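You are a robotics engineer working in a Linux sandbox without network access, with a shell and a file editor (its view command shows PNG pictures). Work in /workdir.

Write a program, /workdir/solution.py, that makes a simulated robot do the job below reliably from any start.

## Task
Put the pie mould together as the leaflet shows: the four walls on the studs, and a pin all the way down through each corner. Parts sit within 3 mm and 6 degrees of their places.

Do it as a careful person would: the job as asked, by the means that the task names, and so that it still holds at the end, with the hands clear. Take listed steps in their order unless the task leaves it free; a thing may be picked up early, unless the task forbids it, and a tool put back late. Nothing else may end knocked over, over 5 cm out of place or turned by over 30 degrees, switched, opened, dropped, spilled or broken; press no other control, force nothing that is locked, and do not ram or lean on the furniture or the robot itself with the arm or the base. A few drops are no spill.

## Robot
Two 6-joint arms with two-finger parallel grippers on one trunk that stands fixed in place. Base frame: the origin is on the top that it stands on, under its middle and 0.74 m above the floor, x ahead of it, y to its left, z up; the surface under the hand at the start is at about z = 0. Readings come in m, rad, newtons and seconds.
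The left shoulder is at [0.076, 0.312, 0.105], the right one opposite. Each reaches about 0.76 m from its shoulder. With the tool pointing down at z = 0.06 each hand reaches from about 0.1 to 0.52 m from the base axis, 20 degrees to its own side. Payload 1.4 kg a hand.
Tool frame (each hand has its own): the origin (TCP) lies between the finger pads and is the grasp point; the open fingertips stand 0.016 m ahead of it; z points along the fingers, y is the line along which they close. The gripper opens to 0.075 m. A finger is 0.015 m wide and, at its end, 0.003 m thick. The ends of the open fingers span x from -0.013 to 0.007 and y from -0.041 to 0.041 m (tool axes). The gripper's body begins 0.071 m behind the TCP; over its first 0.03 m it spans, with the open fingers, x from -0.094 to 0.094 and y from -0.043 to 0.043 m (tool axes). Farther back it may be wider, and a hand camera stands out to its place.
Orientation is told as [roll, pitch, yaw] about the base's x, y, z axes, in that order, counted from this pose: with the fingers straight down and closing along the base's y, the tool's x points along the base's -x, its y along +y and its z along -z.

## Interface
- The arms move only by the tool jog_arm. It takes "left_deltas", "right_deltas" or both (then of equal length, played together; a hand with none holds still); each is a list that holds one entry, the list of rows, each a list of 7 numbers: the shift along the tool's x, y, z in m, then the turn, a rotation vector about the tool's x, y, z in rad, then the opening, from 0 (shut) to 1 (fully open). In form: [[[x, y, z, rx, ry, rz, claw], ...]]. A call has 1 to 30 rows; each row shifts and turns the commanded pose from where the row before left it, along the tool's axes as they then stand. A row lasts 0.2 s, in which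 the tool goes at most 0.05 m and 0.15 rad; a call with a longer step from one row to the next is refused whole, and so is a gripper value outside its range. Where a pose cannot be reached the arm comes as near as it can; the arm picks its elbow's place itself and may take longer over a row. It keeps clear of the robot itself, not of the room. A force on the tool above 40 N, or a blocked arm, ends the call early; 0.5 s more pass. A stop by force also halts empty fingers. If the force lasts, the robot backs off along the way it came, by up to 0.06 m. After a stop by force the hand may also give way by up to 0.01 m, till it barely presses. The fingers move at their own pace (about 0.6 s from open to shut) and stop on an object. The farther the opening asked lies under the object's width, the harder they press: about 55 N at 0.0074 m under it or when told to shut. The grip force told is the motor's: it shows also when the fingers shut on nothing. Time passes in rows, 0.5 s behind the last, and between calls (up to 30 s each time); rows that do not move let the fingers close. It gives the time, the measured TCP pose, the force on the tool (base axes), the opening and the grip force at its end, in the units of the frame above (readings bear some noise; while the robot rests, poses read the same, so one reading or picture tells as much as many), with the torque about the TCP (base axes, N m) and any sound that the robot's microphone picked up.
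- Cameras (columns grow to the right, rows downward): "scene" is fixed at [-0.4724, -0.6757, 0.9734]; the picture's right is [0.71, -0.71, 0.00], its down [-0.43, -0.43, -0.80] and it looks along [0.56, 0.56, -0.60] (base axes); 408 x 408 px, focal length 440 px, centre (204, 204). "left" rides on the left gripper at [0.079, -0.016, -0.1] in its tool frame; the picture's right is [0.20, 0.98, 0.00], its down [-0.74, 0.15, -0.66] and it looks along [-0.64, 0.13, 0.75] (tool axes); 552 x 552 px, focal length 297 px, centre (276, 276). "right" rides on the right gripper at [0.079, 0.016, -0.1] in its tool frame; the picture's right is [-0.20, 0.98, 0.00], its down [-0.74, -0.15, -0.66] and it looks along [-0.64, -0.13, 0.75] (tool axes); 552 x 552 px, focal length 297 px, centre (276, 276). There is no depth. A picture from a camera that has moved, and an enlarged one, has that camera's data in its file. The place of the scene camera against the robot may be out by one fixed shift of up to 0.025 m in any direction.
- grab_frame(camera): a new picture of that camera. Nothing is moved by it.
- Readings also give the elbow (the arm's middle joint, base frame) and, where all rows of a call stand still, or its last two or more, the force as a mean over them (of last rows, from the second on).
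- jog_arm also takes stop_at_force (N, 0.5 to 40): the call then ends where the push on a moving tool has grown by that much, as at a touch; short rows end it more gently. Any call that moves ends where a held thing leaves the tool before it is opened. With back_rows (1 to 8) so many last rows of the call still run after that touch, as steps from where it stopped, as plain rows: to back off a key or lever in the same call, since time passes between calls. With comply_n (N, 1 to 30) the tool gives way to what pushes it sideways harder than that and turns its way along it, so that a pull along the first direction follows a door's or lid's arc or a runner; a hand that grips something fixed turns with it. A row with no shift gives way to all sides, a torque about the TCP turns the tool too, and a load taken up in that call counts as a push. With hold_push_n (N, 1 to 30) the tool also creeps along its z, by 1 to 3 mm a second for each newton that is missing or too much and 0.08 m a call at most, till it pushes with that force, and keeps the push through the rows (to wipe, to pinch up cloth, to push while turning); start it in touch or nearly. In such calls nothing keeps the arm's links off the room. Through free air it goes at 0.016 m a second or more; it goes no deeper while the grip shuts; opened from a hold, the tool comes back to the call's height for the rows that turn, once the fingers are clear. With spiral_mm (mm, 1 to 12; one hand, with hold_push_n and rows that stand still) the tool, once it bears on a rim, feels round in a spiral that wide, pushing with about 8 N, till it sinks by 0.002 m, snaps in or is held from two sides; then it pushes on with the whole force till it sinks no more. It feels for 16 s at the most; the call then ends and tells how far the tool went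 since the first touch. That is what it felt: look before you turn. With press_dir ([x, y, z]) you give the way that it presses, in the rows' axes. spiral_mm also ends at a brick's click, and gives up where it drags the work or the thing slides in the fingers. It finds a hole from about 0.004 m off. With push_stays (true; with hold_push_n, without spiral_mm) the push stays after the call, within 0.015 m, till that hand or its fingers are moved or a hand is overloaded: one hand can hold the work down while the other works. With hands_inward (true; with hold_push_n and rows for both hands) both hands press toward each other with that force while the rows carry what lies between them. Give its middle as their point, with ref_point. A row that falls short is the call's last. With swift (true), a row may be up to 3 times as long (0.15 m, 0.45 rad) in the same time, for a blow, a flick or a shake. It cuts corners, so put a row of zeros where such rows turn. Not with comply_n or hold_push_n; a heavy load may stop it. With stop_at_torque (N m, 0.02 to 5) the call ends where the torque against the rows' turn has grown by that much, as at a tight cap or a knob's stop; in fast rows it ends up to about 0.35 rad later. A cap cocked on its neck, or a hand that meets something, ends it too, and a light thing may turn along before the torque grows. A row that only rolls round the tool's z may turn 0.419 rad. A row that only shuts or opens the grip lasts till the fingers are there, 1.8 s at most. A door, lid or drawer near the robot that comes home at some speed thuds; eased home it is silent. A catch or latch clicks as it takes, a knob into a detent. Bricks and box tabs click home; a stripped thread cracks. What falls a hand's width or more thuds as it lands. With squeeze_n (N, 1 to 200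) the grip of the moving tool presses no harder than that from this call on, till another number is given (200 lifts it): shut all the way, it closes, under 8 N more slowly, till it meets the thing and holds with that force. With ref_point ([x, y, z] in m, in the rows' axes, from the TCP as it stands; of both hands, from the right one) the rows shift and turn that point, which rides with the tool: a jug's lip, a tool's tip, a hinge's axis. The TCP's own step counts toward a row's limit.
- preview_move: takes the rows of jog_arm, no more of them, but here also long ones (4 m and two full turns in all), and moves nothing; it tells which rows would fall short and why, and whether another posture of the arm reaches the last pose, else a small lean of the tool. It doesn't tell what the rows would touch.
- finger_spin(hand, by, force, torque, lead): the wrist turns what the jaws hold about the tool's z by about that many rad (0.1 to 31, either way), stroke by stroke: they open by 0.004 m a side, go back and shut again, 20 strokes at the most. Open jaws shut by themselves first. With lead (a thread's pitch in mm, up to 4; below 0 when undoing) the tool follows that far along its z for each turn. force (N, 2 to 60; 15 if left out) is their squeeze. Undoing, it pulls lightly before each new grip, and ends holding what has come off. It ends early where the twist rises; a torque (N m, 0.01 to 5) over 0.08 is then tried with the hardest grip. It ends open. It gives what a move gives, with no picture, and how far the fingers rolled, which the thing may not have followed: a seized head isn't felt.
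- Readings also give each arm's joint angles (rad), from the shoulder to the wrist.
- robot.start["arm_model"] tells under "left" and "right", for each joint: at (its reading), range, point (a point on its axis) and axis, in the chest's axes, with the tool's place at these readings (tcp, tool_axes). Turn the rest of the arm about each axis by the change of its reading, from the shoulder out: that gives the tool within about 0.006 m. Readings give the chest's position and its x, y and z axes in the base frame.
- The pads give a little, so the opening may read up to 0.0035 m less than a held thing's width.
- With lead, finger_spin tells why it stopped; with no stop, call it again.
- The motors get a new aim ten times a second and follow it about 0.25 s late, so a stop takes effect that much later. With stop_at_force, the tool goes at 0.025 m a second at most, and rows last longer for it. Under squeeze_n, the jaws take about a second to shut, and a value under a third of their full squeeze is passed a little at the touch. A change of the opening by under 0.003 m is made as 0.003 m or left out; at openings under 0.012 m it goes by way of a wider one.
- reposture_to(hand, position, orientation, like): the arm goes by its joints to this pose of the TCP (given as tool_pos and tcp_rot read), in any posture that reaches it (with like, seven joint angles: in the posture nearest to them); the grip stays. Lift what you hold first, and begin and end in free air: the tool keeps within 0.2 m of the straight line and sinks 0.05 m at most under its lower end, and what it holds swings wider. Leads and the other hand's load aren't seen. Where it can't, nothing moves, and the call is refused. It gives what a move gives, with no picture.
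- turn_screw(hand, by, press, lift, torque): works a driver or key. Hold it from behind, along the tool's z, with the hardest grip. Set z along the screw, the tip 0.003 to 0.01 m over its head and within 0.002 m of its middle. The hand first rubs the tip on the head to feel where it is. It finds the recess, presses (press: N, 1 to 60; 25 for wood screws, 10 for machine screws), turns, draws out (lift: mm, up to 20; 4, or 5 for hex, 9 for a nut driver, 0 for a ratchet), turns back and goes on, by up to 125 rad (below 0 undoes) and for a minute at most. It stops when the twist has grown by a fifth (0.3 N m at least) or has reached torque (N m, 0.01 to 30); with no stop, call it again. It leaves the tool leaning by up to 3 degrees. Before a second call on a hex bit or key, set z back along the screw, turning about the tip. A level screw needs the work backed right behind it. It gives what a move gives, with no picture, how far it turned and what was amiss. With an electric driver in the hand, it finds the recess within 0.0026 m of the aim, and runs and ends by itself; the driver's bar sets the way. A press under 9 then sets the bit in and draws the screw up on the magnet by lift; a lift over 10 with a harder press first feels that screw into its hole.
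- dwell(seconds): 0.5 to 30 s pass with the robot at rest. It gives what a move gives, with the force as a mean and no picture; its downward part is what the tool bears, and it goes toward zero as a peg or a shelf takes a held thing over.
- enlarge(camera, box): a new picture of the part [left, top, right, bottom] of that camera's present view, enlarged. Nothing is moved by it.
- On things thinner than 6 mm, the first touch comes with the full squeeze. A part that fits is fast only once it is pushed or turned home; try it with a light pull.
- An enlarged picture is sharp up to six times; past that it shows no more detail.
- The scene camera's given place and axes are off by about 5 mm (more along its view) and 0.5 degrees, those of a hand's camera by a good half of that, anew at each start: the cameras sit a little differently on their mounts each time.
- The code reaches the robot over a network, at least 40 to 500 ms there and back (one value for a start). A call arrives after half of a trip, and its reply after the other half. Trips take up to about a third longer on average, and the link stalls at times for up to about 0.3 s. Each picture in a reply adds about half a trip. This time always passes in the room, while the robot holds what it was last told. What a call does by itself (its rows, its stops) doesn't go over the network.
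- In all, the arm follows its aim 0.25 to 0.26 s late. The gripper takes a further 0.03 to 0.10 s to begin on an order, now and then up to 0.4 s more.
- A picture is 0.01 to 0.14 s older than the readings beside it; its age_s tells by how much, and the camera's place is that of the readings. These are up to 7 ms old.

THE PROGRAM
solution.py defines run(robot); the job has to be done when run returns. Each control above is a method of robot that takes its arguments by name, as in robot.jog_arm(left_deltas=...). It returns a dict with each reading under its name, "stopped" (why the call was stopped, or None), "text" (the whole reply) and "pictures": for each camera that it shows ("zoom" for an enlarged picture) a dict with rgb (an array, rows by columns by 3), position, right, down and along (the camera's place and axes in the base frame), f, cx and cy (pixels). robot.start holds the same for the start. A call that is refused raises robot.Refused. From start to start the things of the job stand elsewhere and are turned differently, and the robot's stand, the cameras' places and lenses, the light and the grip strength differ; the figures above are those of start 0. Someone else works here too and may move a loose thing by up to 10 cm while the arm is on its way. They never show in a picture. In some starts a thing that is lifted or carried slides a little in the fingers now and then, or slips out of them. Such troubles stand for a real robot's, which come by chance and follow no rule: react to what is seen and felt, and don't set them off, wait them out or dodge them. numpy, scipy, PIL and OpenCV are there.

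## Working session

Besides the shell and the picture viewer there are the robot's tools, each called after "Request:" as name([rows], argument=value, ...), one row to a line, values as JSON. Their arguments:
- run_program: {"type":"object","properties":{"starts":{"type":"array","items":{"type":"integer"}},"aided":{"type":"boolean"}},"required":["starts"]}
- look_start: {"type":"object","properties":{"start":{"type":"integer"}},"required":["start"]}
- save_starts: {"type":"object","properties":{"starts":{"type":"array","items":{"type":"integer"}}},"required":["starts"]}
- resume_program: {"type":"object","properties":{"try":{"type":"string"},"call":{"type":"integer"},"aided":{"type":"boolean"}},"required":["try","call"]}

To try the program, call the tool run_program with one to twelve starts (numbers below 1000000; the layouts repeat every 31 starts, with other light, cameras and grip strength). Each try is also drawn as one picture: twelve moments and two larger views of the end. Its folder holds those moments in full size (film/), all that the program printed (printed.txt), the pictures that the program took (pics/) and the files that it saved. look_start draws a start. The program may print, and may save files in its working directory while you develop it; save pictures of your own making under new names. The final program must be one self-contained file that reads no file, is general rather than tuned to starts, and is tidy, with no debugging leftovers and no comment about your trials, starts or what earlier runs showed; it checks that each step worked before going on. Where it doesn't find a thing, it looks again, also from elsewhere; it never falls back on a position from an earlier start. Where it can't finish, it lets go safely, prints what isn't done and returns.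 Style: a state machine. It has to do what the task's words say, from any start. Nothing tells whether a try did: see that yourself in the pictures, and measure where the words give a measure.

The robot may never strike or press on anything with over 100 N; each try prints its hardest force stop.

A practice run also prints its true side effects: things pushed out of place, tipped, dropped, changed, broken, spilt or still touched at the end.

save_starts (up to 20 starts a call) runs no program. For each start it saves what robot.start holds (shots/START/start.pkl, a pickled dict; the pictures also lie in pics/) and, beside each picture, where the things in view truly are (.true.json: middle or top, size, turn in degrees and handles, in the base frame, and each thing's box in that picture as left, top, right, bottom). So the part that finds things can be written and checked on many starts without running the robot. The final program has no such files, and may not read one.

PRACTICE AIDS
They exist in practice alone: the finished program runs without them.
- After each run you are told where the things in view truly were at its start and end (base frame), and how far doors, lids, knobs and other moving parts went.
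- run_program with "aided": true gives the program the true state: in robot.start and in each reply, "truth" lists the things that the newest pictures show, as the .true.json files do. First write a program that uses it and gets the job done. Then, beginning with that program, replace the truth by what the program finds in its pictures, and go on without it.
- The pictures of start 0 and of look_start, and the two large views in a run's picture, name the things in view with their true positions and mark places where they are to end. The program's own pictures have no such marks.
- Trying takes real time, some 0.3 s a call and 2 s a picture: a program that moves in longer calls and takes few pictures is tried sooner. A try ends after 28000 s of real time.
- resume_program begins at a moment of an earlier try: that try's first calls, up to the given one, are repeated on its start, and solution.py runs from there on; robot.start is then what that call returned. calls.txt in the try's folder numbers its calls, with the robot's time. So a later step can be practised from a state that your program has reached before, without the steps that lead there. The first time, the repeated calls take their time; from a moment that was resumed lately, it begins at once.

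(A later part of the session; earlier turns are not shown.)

```bash
cd /workdir; cat src/e_rig.py
```

```text
# ------------------------------------------------------------------ driving the robot

JOINT_STICTION = np.array([2.5, 4.0, 7.0, 5.0, 2.0, 2.5]) * 1e-3
JOINT_LEEWAY = np.array([0.005, 0.3, 0.18, 0.005, 0.005, 0.005])


class Setback(Exception):
    """A step didn't go as planned."""


class NoWay(Setback):
    """No way was found, and nothing has moved."""


class Cramped(Setback):
    """An arm stopped short to keep clear of the robot itself."""


def between(A, B, share):
    step = to_twist(inv(A) @ B)
    return A @ from_twist(step * share)


def size_of(T):
    """How far and by what angle a motion goes."""
    twist = to_twist(T)
    return norm(twist[:3]), norm(twist[3:])


def read_tool(reply, name):
    rotation = Rotation.from_euler('xyz', reply[name + '_tcp_rot'])
    return pose(rotation, reply[name + '_tool_pos']) @ TOOL_DOWN


def read_camera(picture):
    axes = np.transpose([picture['right'], picture['down'], picture['along']])
    return pose(Rotation.from_matrix(axes), picture['position'])


class Rig:
    """Turns joint paths into rows, and keeps the arms' readings up to date."""

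    def __init__(self, robot, belief):
        self.robot, self.arms = robot, []
        # An arm's aim is what it was told, less the trim that makes up for its sag.
        self.told, self.aim, self.claw, self.width, self.skew = {}, {}, {}, {}, {}
        for name, side in SIDES.items():
            tool = read_tool(robot.start, name)
            arm = Arm(belief, name, inverse(side, tool))
            self.arms.append(arm)
            self.told[arm], self.aim[arm], self.claw[arm], self.width[arm] = tool, tool, 1.0, FULL_OPENING
            # A camera's given place is off from the tool's readings by a fixed shift and turn.
            given, meant = read_camera(robot.start['pictures'][name]), tool @ MOUNTS[name]
            self.skew[arm] = meant[:3, :3] @ given[:3, :3].T, meant[:3, 3] - given[:3, 3]

    def other(self, arm):
        return self.arms[1 - self.arms.index(arm)]

    def state(self):
        return [(arm.q, arm.opening) for arm in self.arms]

    def restore(self, state):
        for arm, (q, opening) in zip(self.arms, state):
            arm.moved_to(q)
            arm.opening = opening

    def aimed(self, arm):
        return inverse(arm.side, self.aim[arm])

    def drop_trim(self, arm):
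        self.aim[arm] = self.told[arm]

    def _rows(self, arm, postures, pace):
        """Tool poses, one for each row, that pass through the postures."""
        poses, q = [], self.aimed(arm)
        for goal in postures:
            for count in range(1, 500):
                stretch = forward(arm.side, np.linspace(q, goal, count + 1))
                sizes = np.array([size_of(step) for step in inv(stretch[:-1]) @ stretch[1:]])
                if (sizes < np.multiply(pace, (0.048, 0.145))).all():
                    break
            poses, q = poses + list(stretch[1:]), goal
        return poses

    def play(self, paths, pace=1.0):
        """Move arms together through lists of postures; if they get cramped, go back a little."""
        poses = {arm: self._rows(arm, path, pace) for arm, path in paths.items()}
        trails = {arm: inverse(arm.side, np.array([self.aim[arm], *own])) for arm, own in poses.items()}
        try:
            self._send(poses)
        except Cramped:
            ways = {arm: trail[norm(trail - arm.q).argmin()::-1][:4] for arm, trail in trails.items()}
            self._send({arm: self._rows(arm, way, pace) for arm, way in ways.items()})
            raise

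    def _send(self, poses):
        length = max(map(len, poses.values()))
        for first in range(0, length, 30):
            deltas = {}
            for arm, own in poses.items():
                rows = []
                for i in range(first, min(first + 30, length)):
                    target = own[min(i, len(own) - 1)]
                    step = to_twist(inv(self.aim[arm]) @ target)
                    rows.append([*step.tolist(), self.claw[arm]])
                    self.aim[arm], self.told[arm] = target, self.told[arm] @ from_twist(step)
                deltas[arm.name + '_deltas'] = [rows]
            reply = self.robot.jog_arm(**deltas)
            self._take_in(reply)
            trouble = reply['stopped'] or next((key for key in reply if 'reach' in key), None)
            if trouble:
                for arm in poses:
                    self.aim[arm] = self.told[arm] = read_tool(reply, arm.name)
                raise (Cramped if 'reach' in trouble or 'body' in trouble else Setback)(trouble)

    def _take_in(self, reply):
        for arm in self.arms:
            arm.moved_to(inverse(arm.side, read_tool(reply, arm.name)))
            self.width[arm] = reply[arm.name + '_grip_width']
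            arm.opening = max(self.width[arm], 0 if arm.load is None else 3 * MM)

    def line(self, arm, T, step=0.01):
        """Postures along the straight way from the aim to the true tool pose T."""
        start = arm.pose_at(self.aimed(arm))
        far, angle = size_of(inv(start) @ T)
        count = int(max(far / step, angle / (6 * step))) + 1
        postures = arm.solve(np.array([between(start, T, (i + 1) / count) for i in range(count)]))
        if joint_room(postures, JOINT_LEEWAY).min() < 0:
            raise Setback(f'the {arm.name} arm cannot reach that far')
        return postures

    def glide(self, arm, T, step=0.01):
        """Go straight to T, leading each joint by what its friction would leave it behind."""
        postures = self.line(arm, T, step)
        lead = JOINT_STICTION * np.tanh((postures[-1] - arm.q) / 0.003)
        self.play({arm: [*(postures + lead), postures[-1] + lead, postures[-1]]})

    def rock(self, arm, pivot, rise):
        """Raise the tool while it wobbles about a point."""
        phase, pivot = np.linspace(0, 4 * np.pi, 13), shift(*pivot)
        wobble = turn(X, 2 * DEG * np.cos(phase)) @ turn(Y, 2 * DEG * np.sin(phase))
        postures = arm.solve(shift(z=rise * phase / phase[-1]) @ pivot @ wobble @ inv(pivot) @ arm.pose)
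        self.play({arm: np.clip(postures[np.isfinite(postures).all(1)], JOINT_LOW + 0.02, JOINT_HIGH - 0.02)})

    def miss(self, arm, T, points):
        """How far points that ride with the tool are from where they would be with it at T."""
        return apply(arm.pose, points) - apply(T, points)

    def settle(self, arm, T, points, tolerance):
        """Glide to T again and again, trimming the aim, until the readings agree."""
        miss = self.miss(arm, T, points)
        for attempt in range(4):
            if norm(miss * (1, 1, 0.6)).max() < tolerance:
                break
            self.glide(arm, T)
            before, miss = miss, self.miss(arm, T, points)
            if attempt and min(before[:, Z].mean(), miss[:, Z].mean()) > 5 * MM:
                raise Setback(f'the {arm.name} hand does not get down')
            share = np.interp(norm(miss.mean(0)), (3 * MM, 9 * MM), (0.35, 0.7))
            self.aim[arm] = between(self.aim[arm], forward(arm.side, arm.q), share)

    def set_opening(self, arm, opening):
        """The fingers go there with the arm's next move."""
        self.claw[arm] = float(np.clip(opening / FULL_OPENING, 0, 1))
        arm.opening = max(arm.opening, min(opening, FULL_OPENING))

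    def grip(self, arm, opening):
        self.set_opening(arm, opening)
        self.play({arm: [self.aimed(arm)] * 2})

    def holds(self, arm):
        return self.claw[arm] == 0 and self.width[arm] > 1.2 * MM

    def lens(self, arm):
        picture = self.robot.start['pictures'][arm.name]
        return Lens(arm.camera.pose, picture['f'], (picture['cx'], picture['cy']), len(picture['rgb']))

    def picture(self, arm, box=None):
        if box is None:
            picture = self.robot.grab_frame(camera=arm.name)['pictures'][arm.name]
        else:
            picture = self.robot.enlarge(camera=arm.name, box=box)['pictures']['zoom']
        camera, (skew, offset) = read_camera(picture), self.skew[arm]
        camera[:3, :3], camera[:3, 3] = skew @ camera[:3, :3], camera[:3, 3] + offset
        arm.moved_to(inverse(arm.side, camera @ inv(MOUNTS[arm.name])))
        return picture
```

```bash
cd /workdir; cat src/h_job.py
```

```text
# ------------------------------------------------------------------ the job, as a state machine

SURVEY = np.array([(-0.8, -0.25, 1.75, 1.45, 0.0, 0.0), (-0.03, -0.22, 1.63, 1.4, 0.76, -1.82),
                   (0.79, -0.56, 2.08, 1.47, 0.76, -1.83), (0.95, -0.2, 1.76, 1.49, 0.61, -1.37),
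                   (0.01, -0.29, 1.7, 1.48, -0.69, 1.58), (-0.31, -0.06, 1.67, 1.46, -0.69, 1.86),
                   (-0.92, -0.36, 1.52, 1.47, -0.32, 1.81)])
# Heights over its place at which a part is lined up by eye, each with how closely, and how it goes on down.
PAUSES = {LONG_WALL: [(0.018, 0.9 * MM)], SHORT_WALL: [(0.036, 1.8 * MM), (0.016, 0.9 * MM)],
          PIN: [(0.062, 1.2 * MM)]}
PRESS = 0.003
DESCENT = {LONG_WALL: (-PRESS,), SHORT_WALL: (-PRESS,), PIN: (0.038, 0.012, -PRESS)}
FINGER_POINTS = np.array([(0, 0, 0.016), (0.02, 0, 0), (-0.02, 0, 0)])
PATIENCE = 4  # setbacks with a part in the hand, before it is put down and taken anew
MOST_SETBACKS, MOST_STATES, MOST_TURNS = 25, 220, 4


class Job:
    """The states are the methods from survey to give_up; each returns the next one."""

    def __init__(self, robot):
        self.scene = Scene(robot)
        self.rig, self.belief, self.planner = self.scene.rig, self.scene.belief, Planner(self.scene)
        self.step, self.place, self.searches, self.turns = None, None, 0, Counter()

    def run(self):
        state, passed, setbacks = self.survey, 0, 0
        while state and setbacks < MOST_SETBACKS + 4:
            if (passed > MOST_STATES or setbacks >= MOST_SETBACKS) and state != self.finish:
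                state = self.give_up
            try:
                state, passed = state(), passed + 1
            except (Setback, self.rig.robot.Refused) as trouble:
                print(f'Setback in {state.__name__}: {trouble}.')
                self.planner.caution += 3 * MM * isinstance(trouble, Cramped)
                state, setbacks = self.recover, setbacks + 1
        undone = [f'{len(self.scene.free_slots(shape))} of {count} {NAMES[shape]}s'
                  for shape, count in NEEDED.items() if self.scene.free_slots(shape)]
        print('Not in place: ' + ', '.join(undone) if undone else 'The pie mould is put together.')
        if self.spun_pins():
            print(f'Rings that lie otherwise than in the leaflet: {len(self.spun_pins())}')

    def survey(self):
        """Look over the whole table with both hands' cameras, from other places each time."""
        arms, views = self.rig.arms, []
        if self.scene.bodies:
            for arm in arms:
                self.park(arm)
        else:
            self.rig.play({arm: [arm.q - (0, 0.3, 0, 0, 0, 0)] for arm in arms})
        for arm in arms:
            self.rig.set_opening(arm, 0)
        shares = self.scene.rng.uniform(0, 0.25 * min(self.searches, 1), SURVEY.shape)
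        for q in SURVEY + shares * (REST - SURVEY):
            self.rig.play({arm: [mirrored(arm, q)] for arm in arms})
            views += [self.scene.capture(arm) for arm in arms]
        self.rig.play({arm: [mirrored(arm, REST)] for arm in arms})
        self.searches += 1
        self.scene.discover(views)
        return self.inspect if self.scene.fitted() else self.choose

    def choose(self):
        """Take the leaflet's steps in their order, but first clear the mould of loose parts."""
        missing, due = self.scene.missing(), self.scene.due()
        if missing and self.searches < 2:
            return self.survey
        if due is None:
            turnable = any(self.turns[pin] < MOST_TURNS for pin in self.spun_pins())
            return self.turn_ring if turnable else self.inspect
        loose = [part for part in self.scene.every(*NEEDED) if part.slot is None]
        parts = [part for part in loose if part.shape is due]
        if FLOOR in missing or not parts:
            self.searches = 1
            raise Setback(f'a {NAMES[FLOOR if FLOOR in missing else due]} is not to be seen')
        parts = [part for part in loose if self.scene.in_mould(part)][:1] or parts
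        self.plan(parts, self.scene.free_slots(parts[0].shape))
        return self.fetch

    def fetch(self):
        """Look closely at the part, take it and lift it."""
        part, arm = self.step.part, self.step.arm
        self.park(self.rig.other(arm))
        if not self.spot(arm, part, corners(part)):
            self.lose(part)
        self.plan([part], [self.step.slot])
        arm = self.step.arm
        self.park(self.rig.other(arm))
        self.grasp(arm, part, self.step.grip)
        lifted = pick_way(arm, part.shape, arm.pose)[-1]
        if part.shape is PIN and self.step.grip.upright:
            self.ease_out(arm, part)
        self.rig.glide(arm, lifted)
        return self.carry

    def carry(self):
        """See how the part sits in the fingers, and decide what the hand can do with it."""
        arm, part = self.step.arm, self.step.part
        seen = self.look(arm, [part], corners(part))[part].seen
        seen = seen or self.spot(self.rig.other(arm), part, corners(part))
        if part.shape is not self.scene.due() or not (seen or part.shape is PIN):
            return self.set_aside
        if not self.step.grip.upright:
            return self.hand_over
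        options = []
        for slot in self.scene.free_slots(part.shape):
            costs, places = self.planner.slot_costs(arm, part, slot, inv(part.local)[None])
            options.append((costs[0] + 5 * (slot != self.step.slot), slot, places[0]))
        cost, slot, self.place = min(options, key=lambda option: option[0])
        if cost == np.inf or (slot != self.step.slot and part.shape in WALLS and cost > DETOUR):
            return self.set_aside
        self.step.slot = slot
        return self.line_up

    def hand_over(self):
        """Pass a part that was lying to the other hand, which takes it from its top."""
        giver, part, width = self.step.arm, self.step.part, self.step.grip.width
        taker, meeting = self.rig.other(giver), self.planner.meeting(self.step, inv(part.local))
        if meeting is None:
            return self.set_aside
        posture, grip = meeting
        self.park(taker)
        self.travel(giver, posture)
        self.look(giver, [part])
        if not self.spot(taker, part, corners(part)):
            return self.set_aside
        self.grasp(taker, part, grip)
        self.step.arm, self.step.grip = taker, grip
        self.let_go(giver, width + 0.016)
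        self.park(giver)
        return self.carry

    def set_aside(self):
        """Put the part down on a free spot, to take it anew."""
        self.put_down()
        return self.choose

    def line_up(self):
        """Bring the part over its place and line it up there, watched by both cameras."""
        arm, part, floor = self.step.arm, self.step.part, self.scene.floor
        helper, (first, closely) = self.rig.other(arm), PAUSES[part.shape][0]
        guides = [floor] + (self.scene.hinge_walls(self.place) if part.shape is PIN else [])
        for wall in guides[1:]:
            self.belief.loosen(wall, SEATED[wall.shape] / 2)
        self.travel(arm, arm.solve(self.tool_over(HOVER[part.shape])))
        self.look(arm, guides + [part])
        if self.misalignment(HOVER[part.shape]) > 0.015:
            return self.carry
        self.rig.settle(arm, self.tool_over(APPROACH[part.shape]), self.aim_points(), 3 * MM)
        self.rig.settle(arm, self.tool_over(first), self.aim_points(), closely)
        lane = arm.solve(np.array([*backed(self.tool_over(0), 0, 1), self.tool_over(0.04)]))
        if not self.spot(helper, part, apply(part.pose, AIM_POINTS[part.shape]), guides, lane):
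            raise Setback(f'the {NAMES[part.shape]} is not to be seen in the fingers')
        self.look(arm, guides + [part], apply(part.pose, AIM_POINTS[part.shape]))
        for height, closely in PAUSES[part.shape]:
            self.align(height, closely, guides)
        cost = self.planner.put_costs(arm, part, inv(part.local), floor.pose @ self.place, least=-2 * MM)
        if cost == np.inf:
            raise Setback(f'the {NAMES[part.shape]} has turned in the fingers')
        return self.lower

    def lower(self):
        """Lower the part into its place, and let go once it is down."""
        arm, part, floor = self.step.arm, self.step.part, self.scene.floor
        for height in DESCENT[part.shape]:
            self.descend(self.tool_over(height))
            if height == DESCENT[PIN][0]:
                self.watch_both([floor])
                if self.misalignment(height) > 0.006:
                    raise Setback('the pin has missed the hole')
        self.belief.loosen(floor, PUSHED / 150)
        if part.shape in WALLS:
            self.watch_both([floor])
            if self.scene.berth(part, floor, SLOTS[part.shape], 1.5) is None:
                raise Setback(f'the {NAMES[part.shape]} does not sit on the studs')
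        self.belief.put(part, floor, self.place, SEATED[part.shape])
        self.let_go(arm, RELEASE)
        return self.check

    def check(self):
        """See that the part sits in its place now that the fingers are off it."""
        part, helper = self.step.part, self.rig.other(self.step.arm)
        if not self.sitting(helper, [part]):
            self.examine(helper, part)
        part.slot = self.step.slot
        return self.choose

    def turn_ring(self):
        """Turn a pin in its hole, so that its ring lies along the mould as in the leaflet."""
        pin = min(self.spun_pins(), key=self.turns.__getitem__)
        self.turns[pin] += 1
        plan = self.planner.turning(pin)
        arm = plan[0] if plan else self.nearer_arm(pin)
        self.park(self.rig.other(arm))
        if not self.spot(arm, pin, corners(pin)):
            self.lose(pin)
        plan = self.planner.turning(pin)
        if not plan:
            return self.choose
        arm, grip, angle = plan
        self.park(self.rig.other(arm))
        self.reach_for(arm, pin, grip)
        for spin in np.linspace(0, angle, int(abs(angle) / 0.5) + 2)[1:]:
            self.rig.glide(arm, shift(z=-PRESS) @ pin.pose @ turn(Z, spin) @ grip.pose)
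        self.belief.put(pin, self.scene.floor, pin.local @ turn(Z, angle), SEATED[PIN])
        self.belief.loosen(self.scene.floor, PUSHED / 30)
        self.let_go(arm, grip.opening)
        self.spot(arm, pin, corners(pin))
        return self.choose

    def inspect(self):
        """Go over all fitted parts again."""
        doubtful = self.scene.fitted()
        for arm in self.rig.arms:
            if doubtful:
                self.park(self.rig.other(arm))
                self.watch(arm, doubtful, np.vstack([corners(part) for part in doubtful]))
                sitting = self.sitting(arm, doubtful)
                doubtful = [part for part in doubtful if part not in sitting]
        for part in doubtful:
            self.examine(self.nearer_arm(part), part)
        return self.choose if any(map(self.scene.free_slots, NEEDED)) else self.finish

    def finish(self):
        """Take the hands clear."""
        for arm in self.rig.arms:
            self.park(arm)

    def recover(self):
        """Get clear of everything, and go on with what the hands still hold."""
        self.get_clear()
        if not any(arm.load for arm in self.rig.arms):
            return self.choose
        part, grip = self.step.part, self.step.grip
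        self.belief.put(part, self.step.arm, grip.flat(part.local), grip.doubt)
        self.step.setbacks += 1
        if self.step.setbacks < PATIENCE:
            return self.carry
        self.planner.discourage(part.shape, grip)
        return self.set_aside

    def give_up(self):
        self.get_clear()
        if any(arm.load for arm in self.rig.arms):
            self.step.setbacks += PATIENCE
            self.put_down()
        return self.finish

    # Looks that the states share.

    def look(self, arm, bodies, points=None):
        """Take a picture, enlarged around the points, and fit the bodies in it."""
        view = self.scene.capture(arm, points)
        return {body: self.scene.observe(view, body) for body in bodies}

    def watch(self, arm, bodies, points, keep_off=None, shun=()):
        self.rig.set_opening(arm, 0)
        for posture in self.planner.viewpoints(arm, bodies, points, keep_off, shun):
            with suppress(NoWay):
                self.travel(arm, posture)
                break

    def spot(self, arm, part, points, guides=(), keep_off=None):
        """Look at a part, from elsewhere too if need be, and tell whether it was seen."""
        bodies, shun = [*guides, part], []
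        holder = [part.parent] if part.parent in self.scene.bodies and part.parent not in guides else []
        if part.shape is PIN and part.parent is None:
            holder = self.scene.boards_under(part)
        for attempt in range(3):
            self.watch(arm, bodies, points, keep_off, shun)
            if self.look(arm, holder + bodies, None if attempt == 1 else points)[part].seen:
                return True
            shun.append(arm.camera.pose[:3, 3])
        return False

    def watch_both(self, guides):
        arm, part = self.step.arm, self.step.part
        points = apply(part.pose, AIM_POINTS[part.shape])
        fits = [self.look(each, guides + [part], points) for each in (self.rig.other(arm), arm)]
        for body in (self.scene.floor, part):
            if not any(fit[body].seen for fit in fits):
                raise Setback(f'the {NAMES[body.shape]} is not where it should be')

    def sitting(self, arm, parts):
        """Those of the parts that a new picture shows all the way down in their places."""
        view = self.scene.capture(arm, np.vstack([corners(part) for part in parts]))
        self.scene.observe(view, self.scene.floor)
        return [part for part in parts if self.scene.sits(view, part)]

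    def examine(self, arm, part):
        """Look closely at a part that should sit in its place, from several sides if need be."""
        self.park(self.rig.other(arm))
        shun = []
        for _ in range(3):
            self.watch(arm, [self.scene.floor, part], corners(part), shun=shun)
            if self.sitting(arm, [part]):
                return
            shun.append(arm.camera.pose[:3, 3])
        part.slot = None
        self.belief.loosen(part, STUCK[part.shape] + ASKEW / 4)
        raise Setback(f'the {NAMES[part.shape]} does not sit in its place')

    def nearer_arm(self, part):
        return max(self.rig.arms, key=lambda arm: arm.side * part.pose[Y, 3])

    def spun_pins(self):
        return [part for part in self.scene.fitted() if spin_cost(part.shape, part.local)]

    def plan(self, parts, slots):
        self.step = self.planner.next_step(parts, slots)
        if self.step is None:
            self.lose(parts[0], 'lies where no hand can get at it')

    def lose(self, part, trouble='is not where it was'):
        """Forget a part, so that it is searched for anew."""
        self.scene.forget(part)
        self.searches = 0
        raise Setback(f'the {NAMES[part.shape]} {trouble}')

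    # Moves that the states share.

    def tool_over(self, height):
        """The tool's pose with the held part at this height over its place."""
        shape, aside = self.step.part.shape, (0, 0)
        if shape is SHORT_WALL and height > 0.03:
            aside = SIDESTEP * self.place[:2, Y]
        if shape is PIN:
            walls = [wall for wall in self.scene.hinge_walls(self.place)
                     if wall.shape is SHORT_WALL or height < 0.03]
            aside = self.scene.lead_in(self.place, walls)
        T = self.scene.floor.pose @ shift(*aside, height) @ self.place @ inv(self.step.part.local)
        return tipped(self.step.arm, T) if height > APPROACH[shape] else T

    def align(self, height, closely, guides):
        """Move and look in turn, until the held part hangs right over its place."""
        name = NAMES[self.step.part.shape]
        for _ in range(5):
            if self.misalignment(height) > 0.015:
                raise Setback(f'the {name} or the mould has moved')
            if self.misalignment(height) < closely:
                return
            self.rig.settle(self.step.arm, self.tool_over(height), self.aim_points(), 0.65 * closely)
            self.watch_both(guides)
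        if self.misalignment(height) > 2.2 * closely:
            raise Setback(f'the {name} does not line up')

    def descend(self, T):
        self.rig.glide(self.step.arm, T, 0.004)
        if self.rig.miss(self.step.arm, T, self.aim_points())[:, Z].mean() > 0.008:
            raise Setback(f'the {NAMES[self.step.part.shape]} does not go down')

    def aim_points(self):
        return apply(self.step.part.local, AIM_POINTS[self.step.part.shape])

    def misalignment(self, height):
        return norm(self.rig.miss(self.step.arm, self.tool_over(height), self.aim_points())[:, :2]).max()

    def travel(self, arm, goal):
        """Go through free air, and send an idle other arm out of the way if need be."""
        if joint_room(goal) < 0:
            raise Setback(f'the {arm.name} arm cannot reach that far')
        self.rig.drop_trim(arm)
        other = self.rig.other(arm)
        may_yield = other.load is None and not np.array_equal(goal, mirrored(arm, REST))
        apart = self.planner.gaps(arm, goal[None], arm.hand(), [], self.planner.volume(other))
        if may_yield and apart < 0.03:
            self.park(other)
        try:
            path = self.planner.route(arm, goal)
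        except NoWay:
            if not may_yield:
                raise
            self.park(other)
            path = self.planner.route(arm, goal)
        self.rig.play({arm: np.repeat(path, 2, 0)}, 0.6 if arm.load else 1.0)

    def park(self, arm):
        if norm(self.rig.aimed(arm) - mirrored(arm, REST)) > 0.05:
            self.travel(arm, mirrored(arm, REST))

    def grasp(self, arm, part, grip):
        """Take the part over from where it rests, or from the other hand."""
        try:
            T = self.reach_for(arm, part, grip)
        except Setback:
            self.planner.discourage(part.shape, grip)
            raise
        self.belief.put(part, arm, grip.flat(inv(T) @ part.pose), grip.doubt)
        arm.load, self.rig.other(arm).load = part, None

    def reach_for(self, arm, part, grip):
        """Come at the part along the fingers, look once more, shut them on it and tell where."""
        self.rig.set_opening(arm, grip.opening)
        self.travel(arm, arm.solve(pick_way(arm, part.shape, part.pose @ grip.pose)[2]))
        fit = self.look(arm, [part])[part]
        T, near, stand_off, _ = pick_way(arm, part.shape, part.pose @ grip.pose, grip.upright)
        off = norm(self.rig.miss(arm, stand_off, FINGER_POINTS)).max()
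        if off > 0.015 or (fit.count > 25 and fit.quality < 0.33):
            raise Setback(f'the {NAMES[part.shape]} has moved')
        self.rig.settle(arm, near, FINGER_POINTS, 1.5 * MM)
        self.rig.glide(arm, T @ shift(z=PRESS * grip.grounded), 0.006)
        if not grip.grounded:
            self.rig.settle(arm, T, FINGER_POINTS, 1.2 * MM)
        with suppress(Setback):  # the other hand may lose the part just as this one takes it
            self.rig.grip(arm, 0)
        if not self.rig.holds(arm) or abs(self.rig.width[arm] - grip.width) > 5 * MM:
            self.let_go(arm, grip.opening)
            raise Setback(f'the fingers missed the {NAMES[part.shape]}')
        return T

    def ease_out(self, arm, pin):
        """Rock a pin as it rises; wedged in its hole, it would lift the board and weigh the arm down."""
        low, high = arm.pose, shift(z=0.022) @ arm.pose
        for attempt in range(3):
            if attempt:
                self.rig.glide(arm, low)
            self.rig.rock(arm, (pin.pose @ shift(z=-0.052))[:3, 3], 0.012)
            self.rig.glide(arm, high)
            if self.rig.miss(arm, high, FINGER_POINTS)[:, Z].mean() > -0.004:
                break

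    def let_go(self, arm, opening):
        arm.load = None
        self.rig.grip(arm, opening)
        self.rig.glide(arm, arm.pose @ shift(z=-STAND_OFF))

    def put_down(self):
        """Put the held part on a free spot or, if that has failed again and again, right below."""
        arm, part = self.step.arm, self.step.part
        if self.step.setbacks < 2 * PATIENCE:
            place = self.lower_aside(arm, part)
        else:
            place = self.planner.landing(arm)
            self.rig.glide(arm, shift(z=-PRESS) @ place @ inv(part.local), 0.004)
        self.belief.put(part, None, place, spread(2, 2))
        self.scene.seat(part)
        self.let_go(arm, self.step.grip.width + RELEASE)

    def lower_aside(self, arm, part):
        """Lower the held part onto a free spot or into a free post, and tell its pose there."""
        place = self.planner.spare_place(self.step)
        guide = min(self.scene.every(FLOOR, *STANDS), key=lambda body: norm((body.pose - place)[:2, 3]))
        place = inv(guide.pose) @ place

        def over(height):
            return shift(z=height) @ guide.pose @ place @ inv(part.local)

        self.travel(arm, arm.solve(tipped(arm, over(HOVER[part.shape]))))
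        self.rig.settle(arm, over(0.045), self.aim_points(), 3 * MM)
        self.spot(self.rig.other(arm), part, corners(part), [guide], arm.solve(backed(over(0), 0, 1)))
        self.look(arm, [guide, part])
        self.rig.settle(arm, over(0.038), self.aim_points(), 1 * MM)
        for height in (0.018, -PRESS):
            self.descend(over(height))
        return over(0) @ part.local

    def get_clear(self):
        """Open empty hands and draw them back, then lift what is held out of harm's way."""
        for arm in sorted(self.rig.arms, key=lambda arm: arm.load is not None):
            if arm.load and not self.rig.holds(arm):
                part, arm.load = arm.load, None
                self.lose(part)
            if arm.load is None and self.rig.holds(arm):
                self.rig.grip(arm, self.rig.width[arm] + RELEASE)
            with suppress(Setback):
                self.withdraw(arm)
                if self.rig.other(arm).load:
                    self.park(arm)

    def withdraw(self, arm):
        if self.planner.gaps(arm, arm.q[None], arm.hand(), self.scene.besides(arm.load)) < 0.012:
            ways = shift(z=np.array([0.07, 0.035])) @ arm.pose if arm.load else backed(arm.pose, 1, 0.5)
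            for way in ways[joint_room(arm.solve(ways)) > 0.01][:1]:
                self.rig.glide(arm, way)


def run(robot):
    Job(robot).run()
```

```bash
cd /workdir; cat src/g_plan.py
```

```text
# ------------------------------------------------------------------ ways to hold the parts

@dataclass(eq=False)
class Grip:
    """The tool's pose in a part's frame. Only an upright grip can put the part in its place."""
    pose: np.ndarray
    opening: float
    cost: float
    upright: bool = False
    grounded: bool = False  # the fingertips go down until they touch what the part lies on
    width: float = 3 * MM

    @property
    def doubt(self):
        """How far a part may be off in this grip; flat pads leave it free in their plane only."""
        loose = spread((2.5, 1.5, 4), (7, 4, 3)) if self.grounded else spread((2.5, 0.7, 2.5), (0.6, 3, 0.6))
        return transfer(loose, self.pose)

    def flat(self, T):
        """The part's pose in the tool's frame that is nearest to T and lies flat on the pads."""
        return from_twist(to_twist(T @ self.pose) * (1, 0, 1, 0, 1, 0)) @ inv(self.pose)


def tool_on(point, fingers, closing, lean):
    """A tool pose in a part's frame (mm), leaning by so many degrees in the plane of its pads."""
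    axes = np.transpose([np.cross(closing, fingers), closing, fingers])
    return pose(Rotation.from_matrix(axes), np.multiply(point, MM)) @ turn(Y, lean * DEG)


def wall_grips(shape, places):
    """By the rim from above; for a lying wall, by the flange or from foot to rim."""
    grips, tip = [], shift(z=-16 * MM)
    for x, way in product(places, (-1, 1)):
        for lean, depth, opening in product((15, 0, -15, -30, -45), (26, 19), (0.034, 0.018)):
            T = tool_on((x, 0.4, WALL_TOP - depth * np.cos(lean * DEG)), (0, 0, -1), (0, way, 0), lean)
            cost = abs(x) / 60 + abs(lean) / 45 + (26 - depth) / 20 + (0.034 - opening) * 50
            grips.append(Grip(T @ tip, opening, cost, upright=True))
        for lean, opening in product((0, -20, 15), (0.024, 0.014)):
            T = tool_on((x, 4.5, 1.5), (0, -1, 0), (0, 0, way), lean)
            grips.append(Grip(T @ tip, opening, abs(x) / 60 + abs(lean) / 30 + (0.024 - opening) * 60))
        for side, roll, depth, lean in product((-1, 1), (0, 5, 10), (0, 3, 6), (0, -20)):
            T = tool_on((x, 0.8 + side * depth, WALL_TOP), (0, side, 0), (0, 0, way), lean)
            rim = shift(x * MM, 0, WALL_TOP * MM)
            T = rim @ turn(X, side * roll * DEG) @ shift(z=-WALL_TOP * MM / 2) @ inv(rim) @ T
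            cost = 0.6 + abs(x) / 60 + abs(lean) / 30 + (6 - depth) / 6 + abs(roll - 5 * (side + 1)) / 20
            grips.append(Grip(T @ tip, FULL_OPENING, cost, grounded=True, width=WALL_TOP * MM))
    return [grip for grip in grips if knuckle_room(shape, grip) > 3.5 * MM]


def knuckle_room(shape, grip):
    balls = carry(grip.pose, np.vstack([finger_balls(grip.opening), finger_balls(grip.width)]))
    return (shape.distance(balls[:, :3], [2, 3, 5, 6]) - balls[:, 3]).min()


def ring_grips(closing, opening, width, cost):
    """From above, with the fingers closing along this axis of the ring."""
    grips = []
    for way, lean in product((-1, 1), (15, 0, -15, -30, -45)):
        T = tool_on((0, 0, (lean / 22) ** 2), (0, 0, -1), way * np.eye(3)[closing], lean)
        T, awkward = T @ shift(2.5 * MM, 0, -8.5 * MM), abs(lean) / 45 + 0.5 * (lean > 0)
        grips.append(Grip(T, opening, cost + awkward, upright=True, width=width))
    return grips


def pin_grips():
    """By the ring's faces; for a lying pin, by the shaft."""
    grips = ring_grips(Y, 0.026, 3 * MM, 0)
    for way, side, lean, z, opening in product((-1, 1), (-1, 1), (0, -20), (-27, -40, -53), (0.03, 0.014)):
        T = tool_on((0, side * 0.5, z), (0, side, 0), (way, 0, 0), lean) @ shift(z=-16 * MM)
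        grips.append(Grip(T, opening, abs(lean) / 30 - (z + 27) / 40 + (0.03 - opening) * 40, grounded=True))
    return grips


GRIPS = {LONG_WALL: wall_grips(LONG_WALL, (-40, -20, 0, 20, 40)),
         SHORT_WALL: wall_grips(SHORT_WALL, (-14, -7, 0, 7, 14)), PIN: pin_grips()}
TURNING_GRIPS = ring_grips(Y, 0.026, 3 * MM, 0) + ring_grips(X, 0.044, 0.023, 5)


# ------------------------------------------------------------------ planning

REST = np.array([0.8, -0.5, 1.85, 1.45, 0, 0])
POLE_RADIUS, LINK_MARGIN, OTHER_ARM_MARGIN, ROUTE_MARGIN = 0.055, 0.012, 0.03, 0.025
STAND_OFF, RELEASE = 0.05, 0.02
SIDESTEP = 0.006  # a short wall comes down so far outside its place, to clear the long walls' ends
DETOUR, SPUN = 10.0, 4.0  # costs of a new grip on the way, and of a ring that has to be turned later
LIFT = {LONG_WALL: 0.055, SHORT_WALL: 0.055, PIN: 0.065}
# Heights over its place at which a part arrives, and from which it goes straight down.
HOVER = {LONG_WALL: 0.07, SHORT_WALL: 0.08, PIN: 0.085}
APPROACH = {LONG_WALL: 0.034, SHORT_WALL: 0.052, PIN: 0.078}


def mirrored(arm, q):
    return q * (arm.side, 1, 1, 1, arm.side, arm.side)


def spin_cost(shape, place):
    """0, except for a pin whose ring doesn't lie along the mould as in the leaflet."""
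    across = abs(np.sin(heading(place)))
    return SPUN + 2 * across if shape is PIN and across > 0.09 else 0


def backed(T, *shares):
    """The tool drawn back along its fingers by shares of the stand-off, along a new first axis."""
    return np.array([T @ shift(z=-share * STAND_OFF) for share in shares])


def tipped(arm, tools):
    """Tool poses, tipped outward by up to 12 degrees where elbow or wrist would be near their limits."""
    x, y, z = np.moveaxis(tools[..., :3, 3], -1, 0)
    hinges = shift(x, y, z) @ turn(Z, np.arctan2(y - arm.side * SHOULDER[Y], x - SHOULDER[X]))
    for _ in range(4):
        q = arm.solve(tools)
        easy = (q[..., 2] > JOINT_LOW[2] + 0.15) & (q[..., 3] < JOINT_HIGH[3] - 0.04)
        tools = hinges @ turn(Y, np.where(easy, 0, -3 * DEG)) @ inv(hinges) @ tools
    return tools


def pick_way(arm, shape, tools, upright=False):
    """The tool at the grip, near it, at its stand-off and lifted; a standing wall can tip along."""
    way = np.array([*backed(tools, 0, 0.64, 1), shift(z=LIFT[shape]) @ tools])
    if shape in WALLS:
        way = tipped(arm, way)
        way[0] = np.where(np.array(upright)[..., None, None], way[0], tools)
    return way


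def in_batches(function, items, size=30):
    """The same as function(items), in less memory."""
    return np.concatenate([function(items[i:i + size]) for i in range(0, max(len(items), 1), size)])


def ball_gaps(balls, others):
    """For each of the balls, the distance to the nearest of the others."""
    low, high = (others[:, :3] - others[:, 3:]).min(0), (others[:, :3] + others[:, 3:]).max(0)
    gaps = norm(balls[..., :3] - np.clip(balls[..., :3], low, high)) - balls[..., 3]
    near = gaps < 0.05
    gaps[near] = (cdist(balls[near][:, :3], others[:, :3]) - others[:, 3]).min(1) - balls[near][:, 3]
    return gaps


def body_gaps(balls, bodies):
    """For each set of balls, its distances to the table and to each of the bodies."""
    gaps = [balls[..., Z]]
    for body in bodies:
        own = apply(inv(body.pose), balls[..., :3].reshape(-1, 3)).reshape(balls[..., :3].shape)
        gaps.append(norm(own - np.clip(own, *body.shape.extent)))
        near = gaps[-1] - balls[..., 3] < 0.04
        gaps[-1][near] = body.shape.distance(own[near])
    return np.stack([(gap - balls[..., 3]).min(-1) for gap in gaps], -1)


def strain(postures):
    """Cost of going through postures (first axis) near the joints' limits."""
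    room = np.maximum(joint_room(postures).min(0), 0)
    return np.where(room > 0.005, 1.5 * np.exp(-room / 0.1) + 6 * np.exp(-room / 0.012), np.inf)


def squeeze(gap, least):
    """Cost of passing so near to something."""
    return np.where(gap > least, 2 * np.exp(-np.maximum(gap - least, 0) / 0.004), np.inf)


@dataclass
class Step:
    """Which arm takes which part, by which grip, to which slot."""
    cost: float
    part: Body
    slot: int
    arm: Arm
    grip: Grip
    setbacks: int = 0


class Planner:
    """Chooses grips, places and viewpoints, and finds free ways between postures."""

    def __init__(self, scene):
        self.scene, self.rig, self.rng = scene, scene.rig, scene.rng
        self.daring = 0.0  # by how much the fingers' margins are cut where nothing else will do
        self.caution = 0.0  # how much more room the robot has shown that it wants around itself
        self.dislike = {grip: 0.0 for grips in GRIPS.values() for grip in grips}

    def discourage(self, shape, failed):
        """Make a grip that has failed dearer, and those like it."""
        for grip in GRIPS[shape]:
            far, angle = size_of(inv(failed.pose) @ grip.pose)
            self.dislike[grip] += 0.7 * np.exp(-far / 0.02 - angle / 0.3)

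    def own_gaps(self, arm, hand, postures):
        """For each posture, how far the hand is from its own upper arm and foot."""
        balls = arm_balls(arm.side, postures, hand)
        upper, hand = balls[:, None, :len(UPPER_ARM)], balls[:, LINK_BALLS:]
        foot = norm(hand[..., :3] - (SHOULDER[X], SHOULDER[Y] * arm.side, FOOT_HEIGHT)) - FOOT_RADIUS
        upper = (norm(hand[:, :, None, :3] - upper[..., :3]) - upper[..., 3]).min(2)
        return (np.minimum(foot, upper) - hand[..., 3]).min(1, initial=1) - self.caution

    def each_gap(self, arm, postures, hand, bodies, others=None):
        """For each posture, how far arm and hand are from each body, the robot and other balls."""
        balls = arm.balls(postures, hand)
        balls[:, :LINK_BALLS, 3] += LINK_MARGIN
        balls = balls[:, len(UPPER_ARM):]
        robot = norm(balls[..., :2]) - balls[..., 3] - POLE_RADIUS
        if others is not None:
            robot = np.minimum(robot, ball_gaps(balls, others))
        return np.c_[body_gaps(balls, bodies), robot.min(1), self.own_gaps(arm, hand[::2], postures)]

    def gaps(self, arm, postures, *obstacles):
        return in_batches(lambda some: self.each_gap(arm, some, *obstacles).min(1), postures)

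    def volume(self, arm, postures=None):
        """Balls that fill an arm, as it stands or in any of the postures."""
        balls = arm.balls(arm.q[None] if postures is None else postures, arm.hand())
        balls[:, :LINK_BALLS, 3] += OTHER_ARM_MARGIN + self.caution
        return balls.reshape(-1, 4)

    def route(self, arm, goal):
        """Postures that lead to the goal through free air."""
        start, hand, others = self.rig.aimed(arm), arm.hand(), self.volume(self.rig.other(arm))
        bodies, ends = self.scene.besides(arm.load), np.array([start, goal])
        tools, end_gaps = forward(arm.side, ends), self.each_gap(arm, ends, hand, bodies, others)
        raised = np.vstack([shift(z=0.04) @ tools, shift(z=0.09) @ tools, tools @ shift(z=-0.06)])
        nodes = np.vstack([
            inverse(arm.side, raised), ends - (0, 0.3, 0, 0, 0, 0), ends - (0, 0, 0.3, 0.3, 0, 0),
            np.where((1, 0, 0, 0, 1, 1), ends, REST), mirrored(arm, REST),
            np.linspace(start, goal, 50) + self.rng.normal((0, -0.2, -0.1, 0, 0, 0), 0.35, (50, 6))])
        nodes = nodes[joint_room(nodes) > 0.03]
        nodes = np.vstack([ends, nodes[self.gaps(arm, nodes, hand, bodies, others) > ROUTE_MARGIN]])
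        lengths = cdist(*[nodes * (3, 3, 2.5, 1.5, 1.5, 0.8)] * 2)

        @lru_cache(None)
        def boldness(i, j):
            """0 if the stretch keeps its full margin, 1 if it keeps a small one, else 2."""
            postures = np.linspace(nodes[i], nodes[j], int(lengths[i, j] / 0.08) + 3)
            away = norm(forward(arm.side, postures)[:, None, :3, 3] - tools[:, :3, 3])[..., None]
            gaps = self.each_gap(arm, postures, hand, bodies, others)
            full = np.minimum(ROUTE_MARGIN, (np.minimum(end_gaps, 0.8 * end_gaps) - MM + 0.2 * away).min(1))
            small = np.minimum(ROUTE_MARGIN / 2, (end_gaps - 4 * MM + 0.05 * away).min(1))
            return 0 if (gaps > full).all() else 1 if (gaps > small).all() else 2

        paths = [(0, *stops, 1) for count in range(3) for stops in permutations(range(2, len(nodes)), count)]
        paths.sort(key=lambda path: lengths[path[:-1], path[1:]].sum())
        for allowed, path in product((0, 1), paths):
            if all(boldness(i, j) <= allowed for i, j in zip(path, path[1:])):
                return nodes[list(path[1:])]
        raise NoWay(f'the {arm.name} arm has no free way')

    def _passage(self, arm, tools, openings, least, bodies):
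        """Cost of each of several ways (tool poses along the first axis) that keep the least gaps."""
        postures, other = arm.solve(tools), self.rig.other(arm)
        costs, parked = strain(postures), self.volume(other, mirrored(other, REST)[None])
        openings, least = np.broadcast_to(openings, costs.shape), np.broadcast_to(least, tools.shape[:2])
        for opening in set(openings[costs < np.inf]):
            these = np.flatnonzero((costs < np.inf) & (openings == opening))
            hand, some = hand_balls(arm.side, opening), postures[:, these].reshape(-1, 6)
            gaps = self.gaps(arm, some, hand, bodies, parked).reshape(len(tools), -1)
            own = in_batches(partial(self.own_gaps, arm, hand), some).reshape(len(tools), -1).min(0)
            tight = squeeze(gaps + self.daring, least[:, these]) * np.where(least[:, these] > 0, 1, 0.2)
            costs[these] += tight.max(0) + 8 * np.exp(-own / 0.009)
        return costs

    def pick_costs(self, arm, part, at):
        """For each of the part's grips, the cost of picking it up from this pose."""
        grips = GRIPS[part.shape]
        tools = at @ np.array([grip.pose for grip in grips])
        ways = pick_way(arm, part.shape, tools, [grip.upright for grip in grips])
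        # Fingertips may touch what the part lies on, but shortly before they have to be free.
        ways = np.insert(ways, 1, ways[0] @ shift(z=-0.01), 0)
        least = np.full(ways.shape[:2], 1.5 * MM)
        least[0, [grip.grounded for grip in grips]] = -2 * MM
        costs = self._passage(arm, ways, [grip.opening for grip in grips], least, self.scene.besides(part))
        # The hand's camera stands to one side of the fingers, and should see a wall's flange.
        blind = [grip.upright and part.shape in WALLS and grip.pose[Y, Y] * arm.side > 0 for grip in grips]
        costs += np.array([grip.cost + self.dislike[grip] for grip in grips]) + 0.2 * np.array(blind)
        costs += 10 * norm((ways[0] - tools)[:, :3, Z])
        return np.where(tools[:, Z, Z] < -0.5, costs, np.inf)

    def put_costs(self, arm, part, holds, places, opening=RELEASE, least=2 * MM):
        """Costs of putting a part at places, with the tool at holds in its frame (broadcast)."""
        aside = places @ shift(y=SIDESTEP * (part.shape is SHORT_WALL)) @ holds
        ways = np.array([*backed(places @ holds, 0, 1), shift(z=APPROACH[part.shape]) @ aside,
                         tipped(arm, shift(z=HOVER[part.shape]) @ aside)])
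        size, ways = ways.shape[1:-2], ways.reshape(4, -1, 4, 4)
        return self._passage(arm, ways, opening, least, self.scene.besides(part)).reshape(size)

    def slot_costs(self, arm, part, slot, holds):
        """The least cost for each of the holds, and the part's pose in the floor's frame for it."""
        places = SLOTS[part.shape][slot] @ (SPINS if part.shape is PIN else SPINS[:1])
        costs = self.put_costs(arm, part, holds[:, None], self.scene.floor.pose @ places)
        costs += np.array([spin_cost(part.shape, place) for place in places])
        return costs.min(1), places[costs.argmin(1)]

    def grip_costs(self, arm, part, slot):
        """For each of the part's grips, the cost of putting it into the slot."""
        grips = GRIPS[part.shape]
        upright = np.array([grip.upright for grip in grips])
        costs = np.full(len(grips), np.inf)
        costs[upright] = self.slot_costs(arm, part, slot, np.array([grip.pose for grip in grips])[upright])[0]
        return costs

    def steps(self, parts, slots):
        """For each part and slot the possible steps, cheapest first; some need a new grip on the way."""
        grips, steps = GRIPS[parts[0].shape], {pair: [] for pair in product(parts, slots)}
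        detours = np.array([DETOUR if grip.upright else DETOUR + 3 for grip in grips])
        for arm in self.rig.arms:
            puts = {slot: np.minimum(self.grip_costs(arm, parts[0], slot), detours) for slot in slots}
            picks = {part: self.pick_costs(arm, part, part.pose) for part in parts}
            for (part, slot), own in steps.items():
                own += [Step(cost, part, slot, arm, grip)
                        for cost, grip in zip(picks[part] + puts[slot], grips) if cost < np.inf]
                own.sort(key=lambda step: step.cost)
        return steps

    def next_step(self, parts, slots):
        """Share the slots out among the parts, and begin with the easiest."""
        for self.daring in (0, 2 * MM, 5 * MM):
            steps = self.steps(parts, slots)
            table = np.array([[min([99] + [step.cost for step in steps[part, slot]]) for slot in slots]
                              for part in parts])
            for i, j in sorted(zip(*linear_sum_assignment(table)), key=lambda pair: table[pair]):
                for step in steps[parts[i], slots[j]][:8]:
                    if step.grip.upright or self.meeting(step, step.grip.pose):
                        return step
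        return None

    def turning(self, pin):
        """The arm, the grip and the angle for the first of the turns that set a ring right, if any do."""
        angles = np.unique([*(np.linspace(0, np.pi, 13) - heading(pin.local) % np.pi), 0])
        options, bodies = list(product(self.rig.arms, TURNING_GRIPS)), self.scene.besides(pin)
        ways = {grip: backed(pin.pose @ turn(Z, angles) @ grip.pose, 0, 0.64, 1) for grip in TURNING_GRIPS}
        for self.daring in (0, 2 * MM):
            costs = np.array([grip.cost + self._passage(arm, ways[grip], grip.opening, 1.5 * MM, bodies)
                              for arm, grip in options])
            turns = np.array([[costs[:, min(i, j):max(i, j) + 1].max(1) + 3 + abs(a - b)
                               for j, b in enumerate(angles)] for i, a in enumerate(angles)])
            remaining = np.r_[0, np.full(len(angles) - 2, np.inf), 0]
            for _ in range(2):
                remaining = np.minimum(remaining, (turns.min(2) + remaining).min(1))
            totals = turns[abs(angles).argmin()] + remaining[:, None]
            if totals.min() < np.inf:
                end, choice = np.unravel_index(totals.argmin(), totals.shape)
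                return *options[choice], angles[end]
        return None

    def meeting(self, step, hold):
        """A posture in which the step's arm can pass the part on, and the other hand's grip for it."""
        giver, taker, part = step.arm, self.rig.other(step.arm), step.part
        bodies, giving = self.scene.besides(part), hand_balls(giver.side, step.grip.width)
        leaving = carry(backed(hold, 0, 0.4), hand_balls(giver.side, step.grip.width + 0.012))
        leaving = np.vstack([carry(hold, giving), *leaving])
        laden = np.vstack([giving, carry(inv(hold), part.shape.balls)])
        postures = self.rng.uniform(JOINT_LOW, JOINT_HIGH, (60000, 6))
        places = in_batches(giver.pose_at, postures, 5000) @ inv(hold)
        places = places[(abs(places[:, :3, 3] - (0.34, 0, 0.2)) < (0.14, 0.22, 0.1)).all(1)]
        places = places[strain(giver.solve(backed(places @ hold, 0, 1))) < np.inf]
        own = giver.solve(backed(places @ hold, 0, 1))
        clear = np.min([self.gaps(giver, postures, laden, bodies) for postures in own], 0) > 0.03
        places, own = places[clear], own[:, clear]
        effort, options = strain(own) + 5 * places[:, Z, 3], []
        for grip, put in zip(GRIPS[part.shape], self.grip_costs(taker, part, step.slot)):
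            if grip.upright:
                way = backed(grip.pose, 0, 0.4, 1)
                taking = [carry(way, hand_balls(taker.side, gap)) for gap in (grip.opening, grip.width)]
                cost = grip.cost + self.dislike[grip] + min(put, DETOUR)
                cost += squeeze(ball_gaps(np.array(taking), leaving).min(), 4 * MM)
                if cost < np.inf:
                    costs = cost + effort + strain(taker.solve(places @ way[:, None]))
                    options += [(costs[i], i, grip) for i in np.argsort(costs)[:20] if costs[i] < np.inf]
        failures = np.zeros(len(places))
        for _, i, grip in sorted(options, key=lambda option: option[0]):
            if failures[i] < 4:
                theirs = taker.solve(backed(places[i] @ grip.pose, 0, 1))
                taking = hand_balls(taker.side, grip.opening)
                gaps = [self.gaps(giver, own[:, i], laden, [], taker.balls(theirs[0], taking)[:LINK_BALLS]),
                        self.gaps(taker, theirs, taking, bodies, giver.balls(own[0, i], giving)[:LINK_BALLS])]
                if np.min(gaps) > 0.03:
                    return own[0, i], grip
                failures[i] += 1
        return None

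    def landing(self, arm):
        """Where the held part comes to rest if the hand goes straight down."""
        drops, hand = shift(z=-np.arange(0, 0.5, 2 * MM)), carry(arm.pose, arm.hand())
        gaps = in_batches(lambda some: body_gaps(carry(some, hand), self.scene.besides(arm.load)), drops)
        return drops[np.argmax(gaps.min(1) < 0)] @ arm.load.pose

    def free_posts(self, step):
        """Poses in which the held pin could stand in a post."""
        pins = [pin.pose[:3, 3] for pin in self.scene.every(PIN) if pin is not step.part]
        posts = [T for T in self.scene.posts() if all(norm(T[:3, 3] - pin) > 0.02 for pin in pins)]
        return np.reshape([T @ SPINS for T in posts], (-1, 4, 4))

    def free_spots(self, step):
        """Poses in which the held part could rest on the table or a board."""
        part, hold = step.part, inv(step.part.local)
        rests = [resting(part.shape, tilt) for tilt in (0, *TILTS[part.shape], -TILTS[PIN][0])]
        rest = min(rests, key=lambda T: (T @ hold)[Z, Z])
        x, y, angle = self.rng.uniform((0.17, -0.42, 0), (0.5, 0.42, 2 * np.pi), (3000, 3)).T
        places = shift(x, y) @ turn(Z, angle) @ rest
        for board in self.scene.every(*STANDS):
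            on = (abs(apply(inv(board.pose) @ places, part.shape.corners)[..., :2]) < 0.12).all((1, 2))
            places[on, Z, 3] += board.pose[Z, 3] + BOARD_TOP * MM
        places = places[strain(step.arm.solve(places @ hold)[None]) < 0.5]
        nudges = [inv(rest) @ shift(0.012 * i, 0.012 * j, 5 * MM) @ rest for i, j in QUADRANTS]
        around = np.insert(np.vstack([apply(T, part.shape.points[::12]) for T in nudges]), 3, 0, 1)
        gaps = in_batches(lambda some: body_gaps(carry(some, around), self.scene.besides(part)), places)
        return places[gaps.min(1) > 2 * MM][:60]

    def spare_place(self, step):
        """Where to put the held part down, if possible so that a new grip can take it to its slot."""
        part = step.part
        puts = {arm: self.grip_costs(arm, part, step.slot) for arm in self.rig.arms}
        for offer in [self.free_posts] * (part.shape is PIN) + [self.free_spots]:
            places = offer(step)
            margins = (step.grip.opening, -8 * MM) if step.grip.grounded else ()
            costs = self.put_costs(step.arm, part, inv(part.local), places, *margins)
            for i in np.flatnonzero(costs < 1.5):
                anew = min((self.pick_costs(arm, part, places[i]) + puts[arm]).min() for arm in puts)
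                costs[i] += min(anew, 2 * DETOUR) - 3 * DETOUR
            if (costs < np.inf).any():
                return places[costs.argmin()]
        raise Setback(f'there is no room to put the {NAMES[part.shape]} down')

    def viewpoints(self, arm, bodies, points, keep_off=None, shun=()):
        """The postures from which the arm's camera best tells where the bodies are around the points."""
        other = self.rig.other(arm)
        samples = self.rng.uniform((0, 105, 0, 10, 0.17, -1), (360, 170, 360, 28, 0.42, 1), (16000, 6))
        around, down, roll, up, far, askance = samples.T
        cameras = (shift(*points.mean(0)) @ turn(Z, around * DEG) @ turn(Y, down * DEG) @ shift(z=-far)
                   @ turn(Z, roll * DEG) @ turn(Y, 28 * askance ** 3 * DEG) @ turn(X, -up * DEG))
        postures = arm.solve(cameras @ inv(arm.camera.local))
        usable = joint_room(postures) > 0.04
        for place in shun:
            usable &= norm(cameras[:, :3, 3] - place) > 0.12
        postures = postures[usable]
        travel = norm((postures - arm.q) * (1, 1, 1, 0.7, 0.7, 0.4))
        order, free = np.argsort(travel + askance[usable] ** 4 + self.rng.uniform(0, 2, len(travel))), []
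        obstacles = self.scene.besides(arm.load), self.volume(other, keep_off)
        while len(order) and len(free) < 25:
            some, order = order[:250], order[250:]
            free += list(some[self.gaps(arm, postures[some], arm.hand(), *obstacles) > 0.035])
        known = [np.linalg.inv(spread(4, 4)) + 0.3 * told * (other.load is not None)
                 for told in self.scene.foresee(other, other.q, bodies)]
        levers = [adjoint(shift(*-point))[:3] for body in bodies for point in apply(inv(body.pose), points)]
        levers = np.reshape(levers, (len(bodies), len(points), 3, 6))

        def doubt(i):
            told = self.scene.foresee(arm, postures[i], bodies)
            variances = np.einsum('bnij,bjk,bnik->b', levers, np.linalg.inv(np.add(known, told)), levers)
            awkward = 2 * max(-0.5 - postures[i, 1], 0) + max(abs(postures[i, 0]) - 1.3, 0)
            return np.sqrt(variances).sum() * (1 + 0.08 * travel[i] + awkward)

        return postures[sorted(free[:45], key=doubt)[:6]]
```

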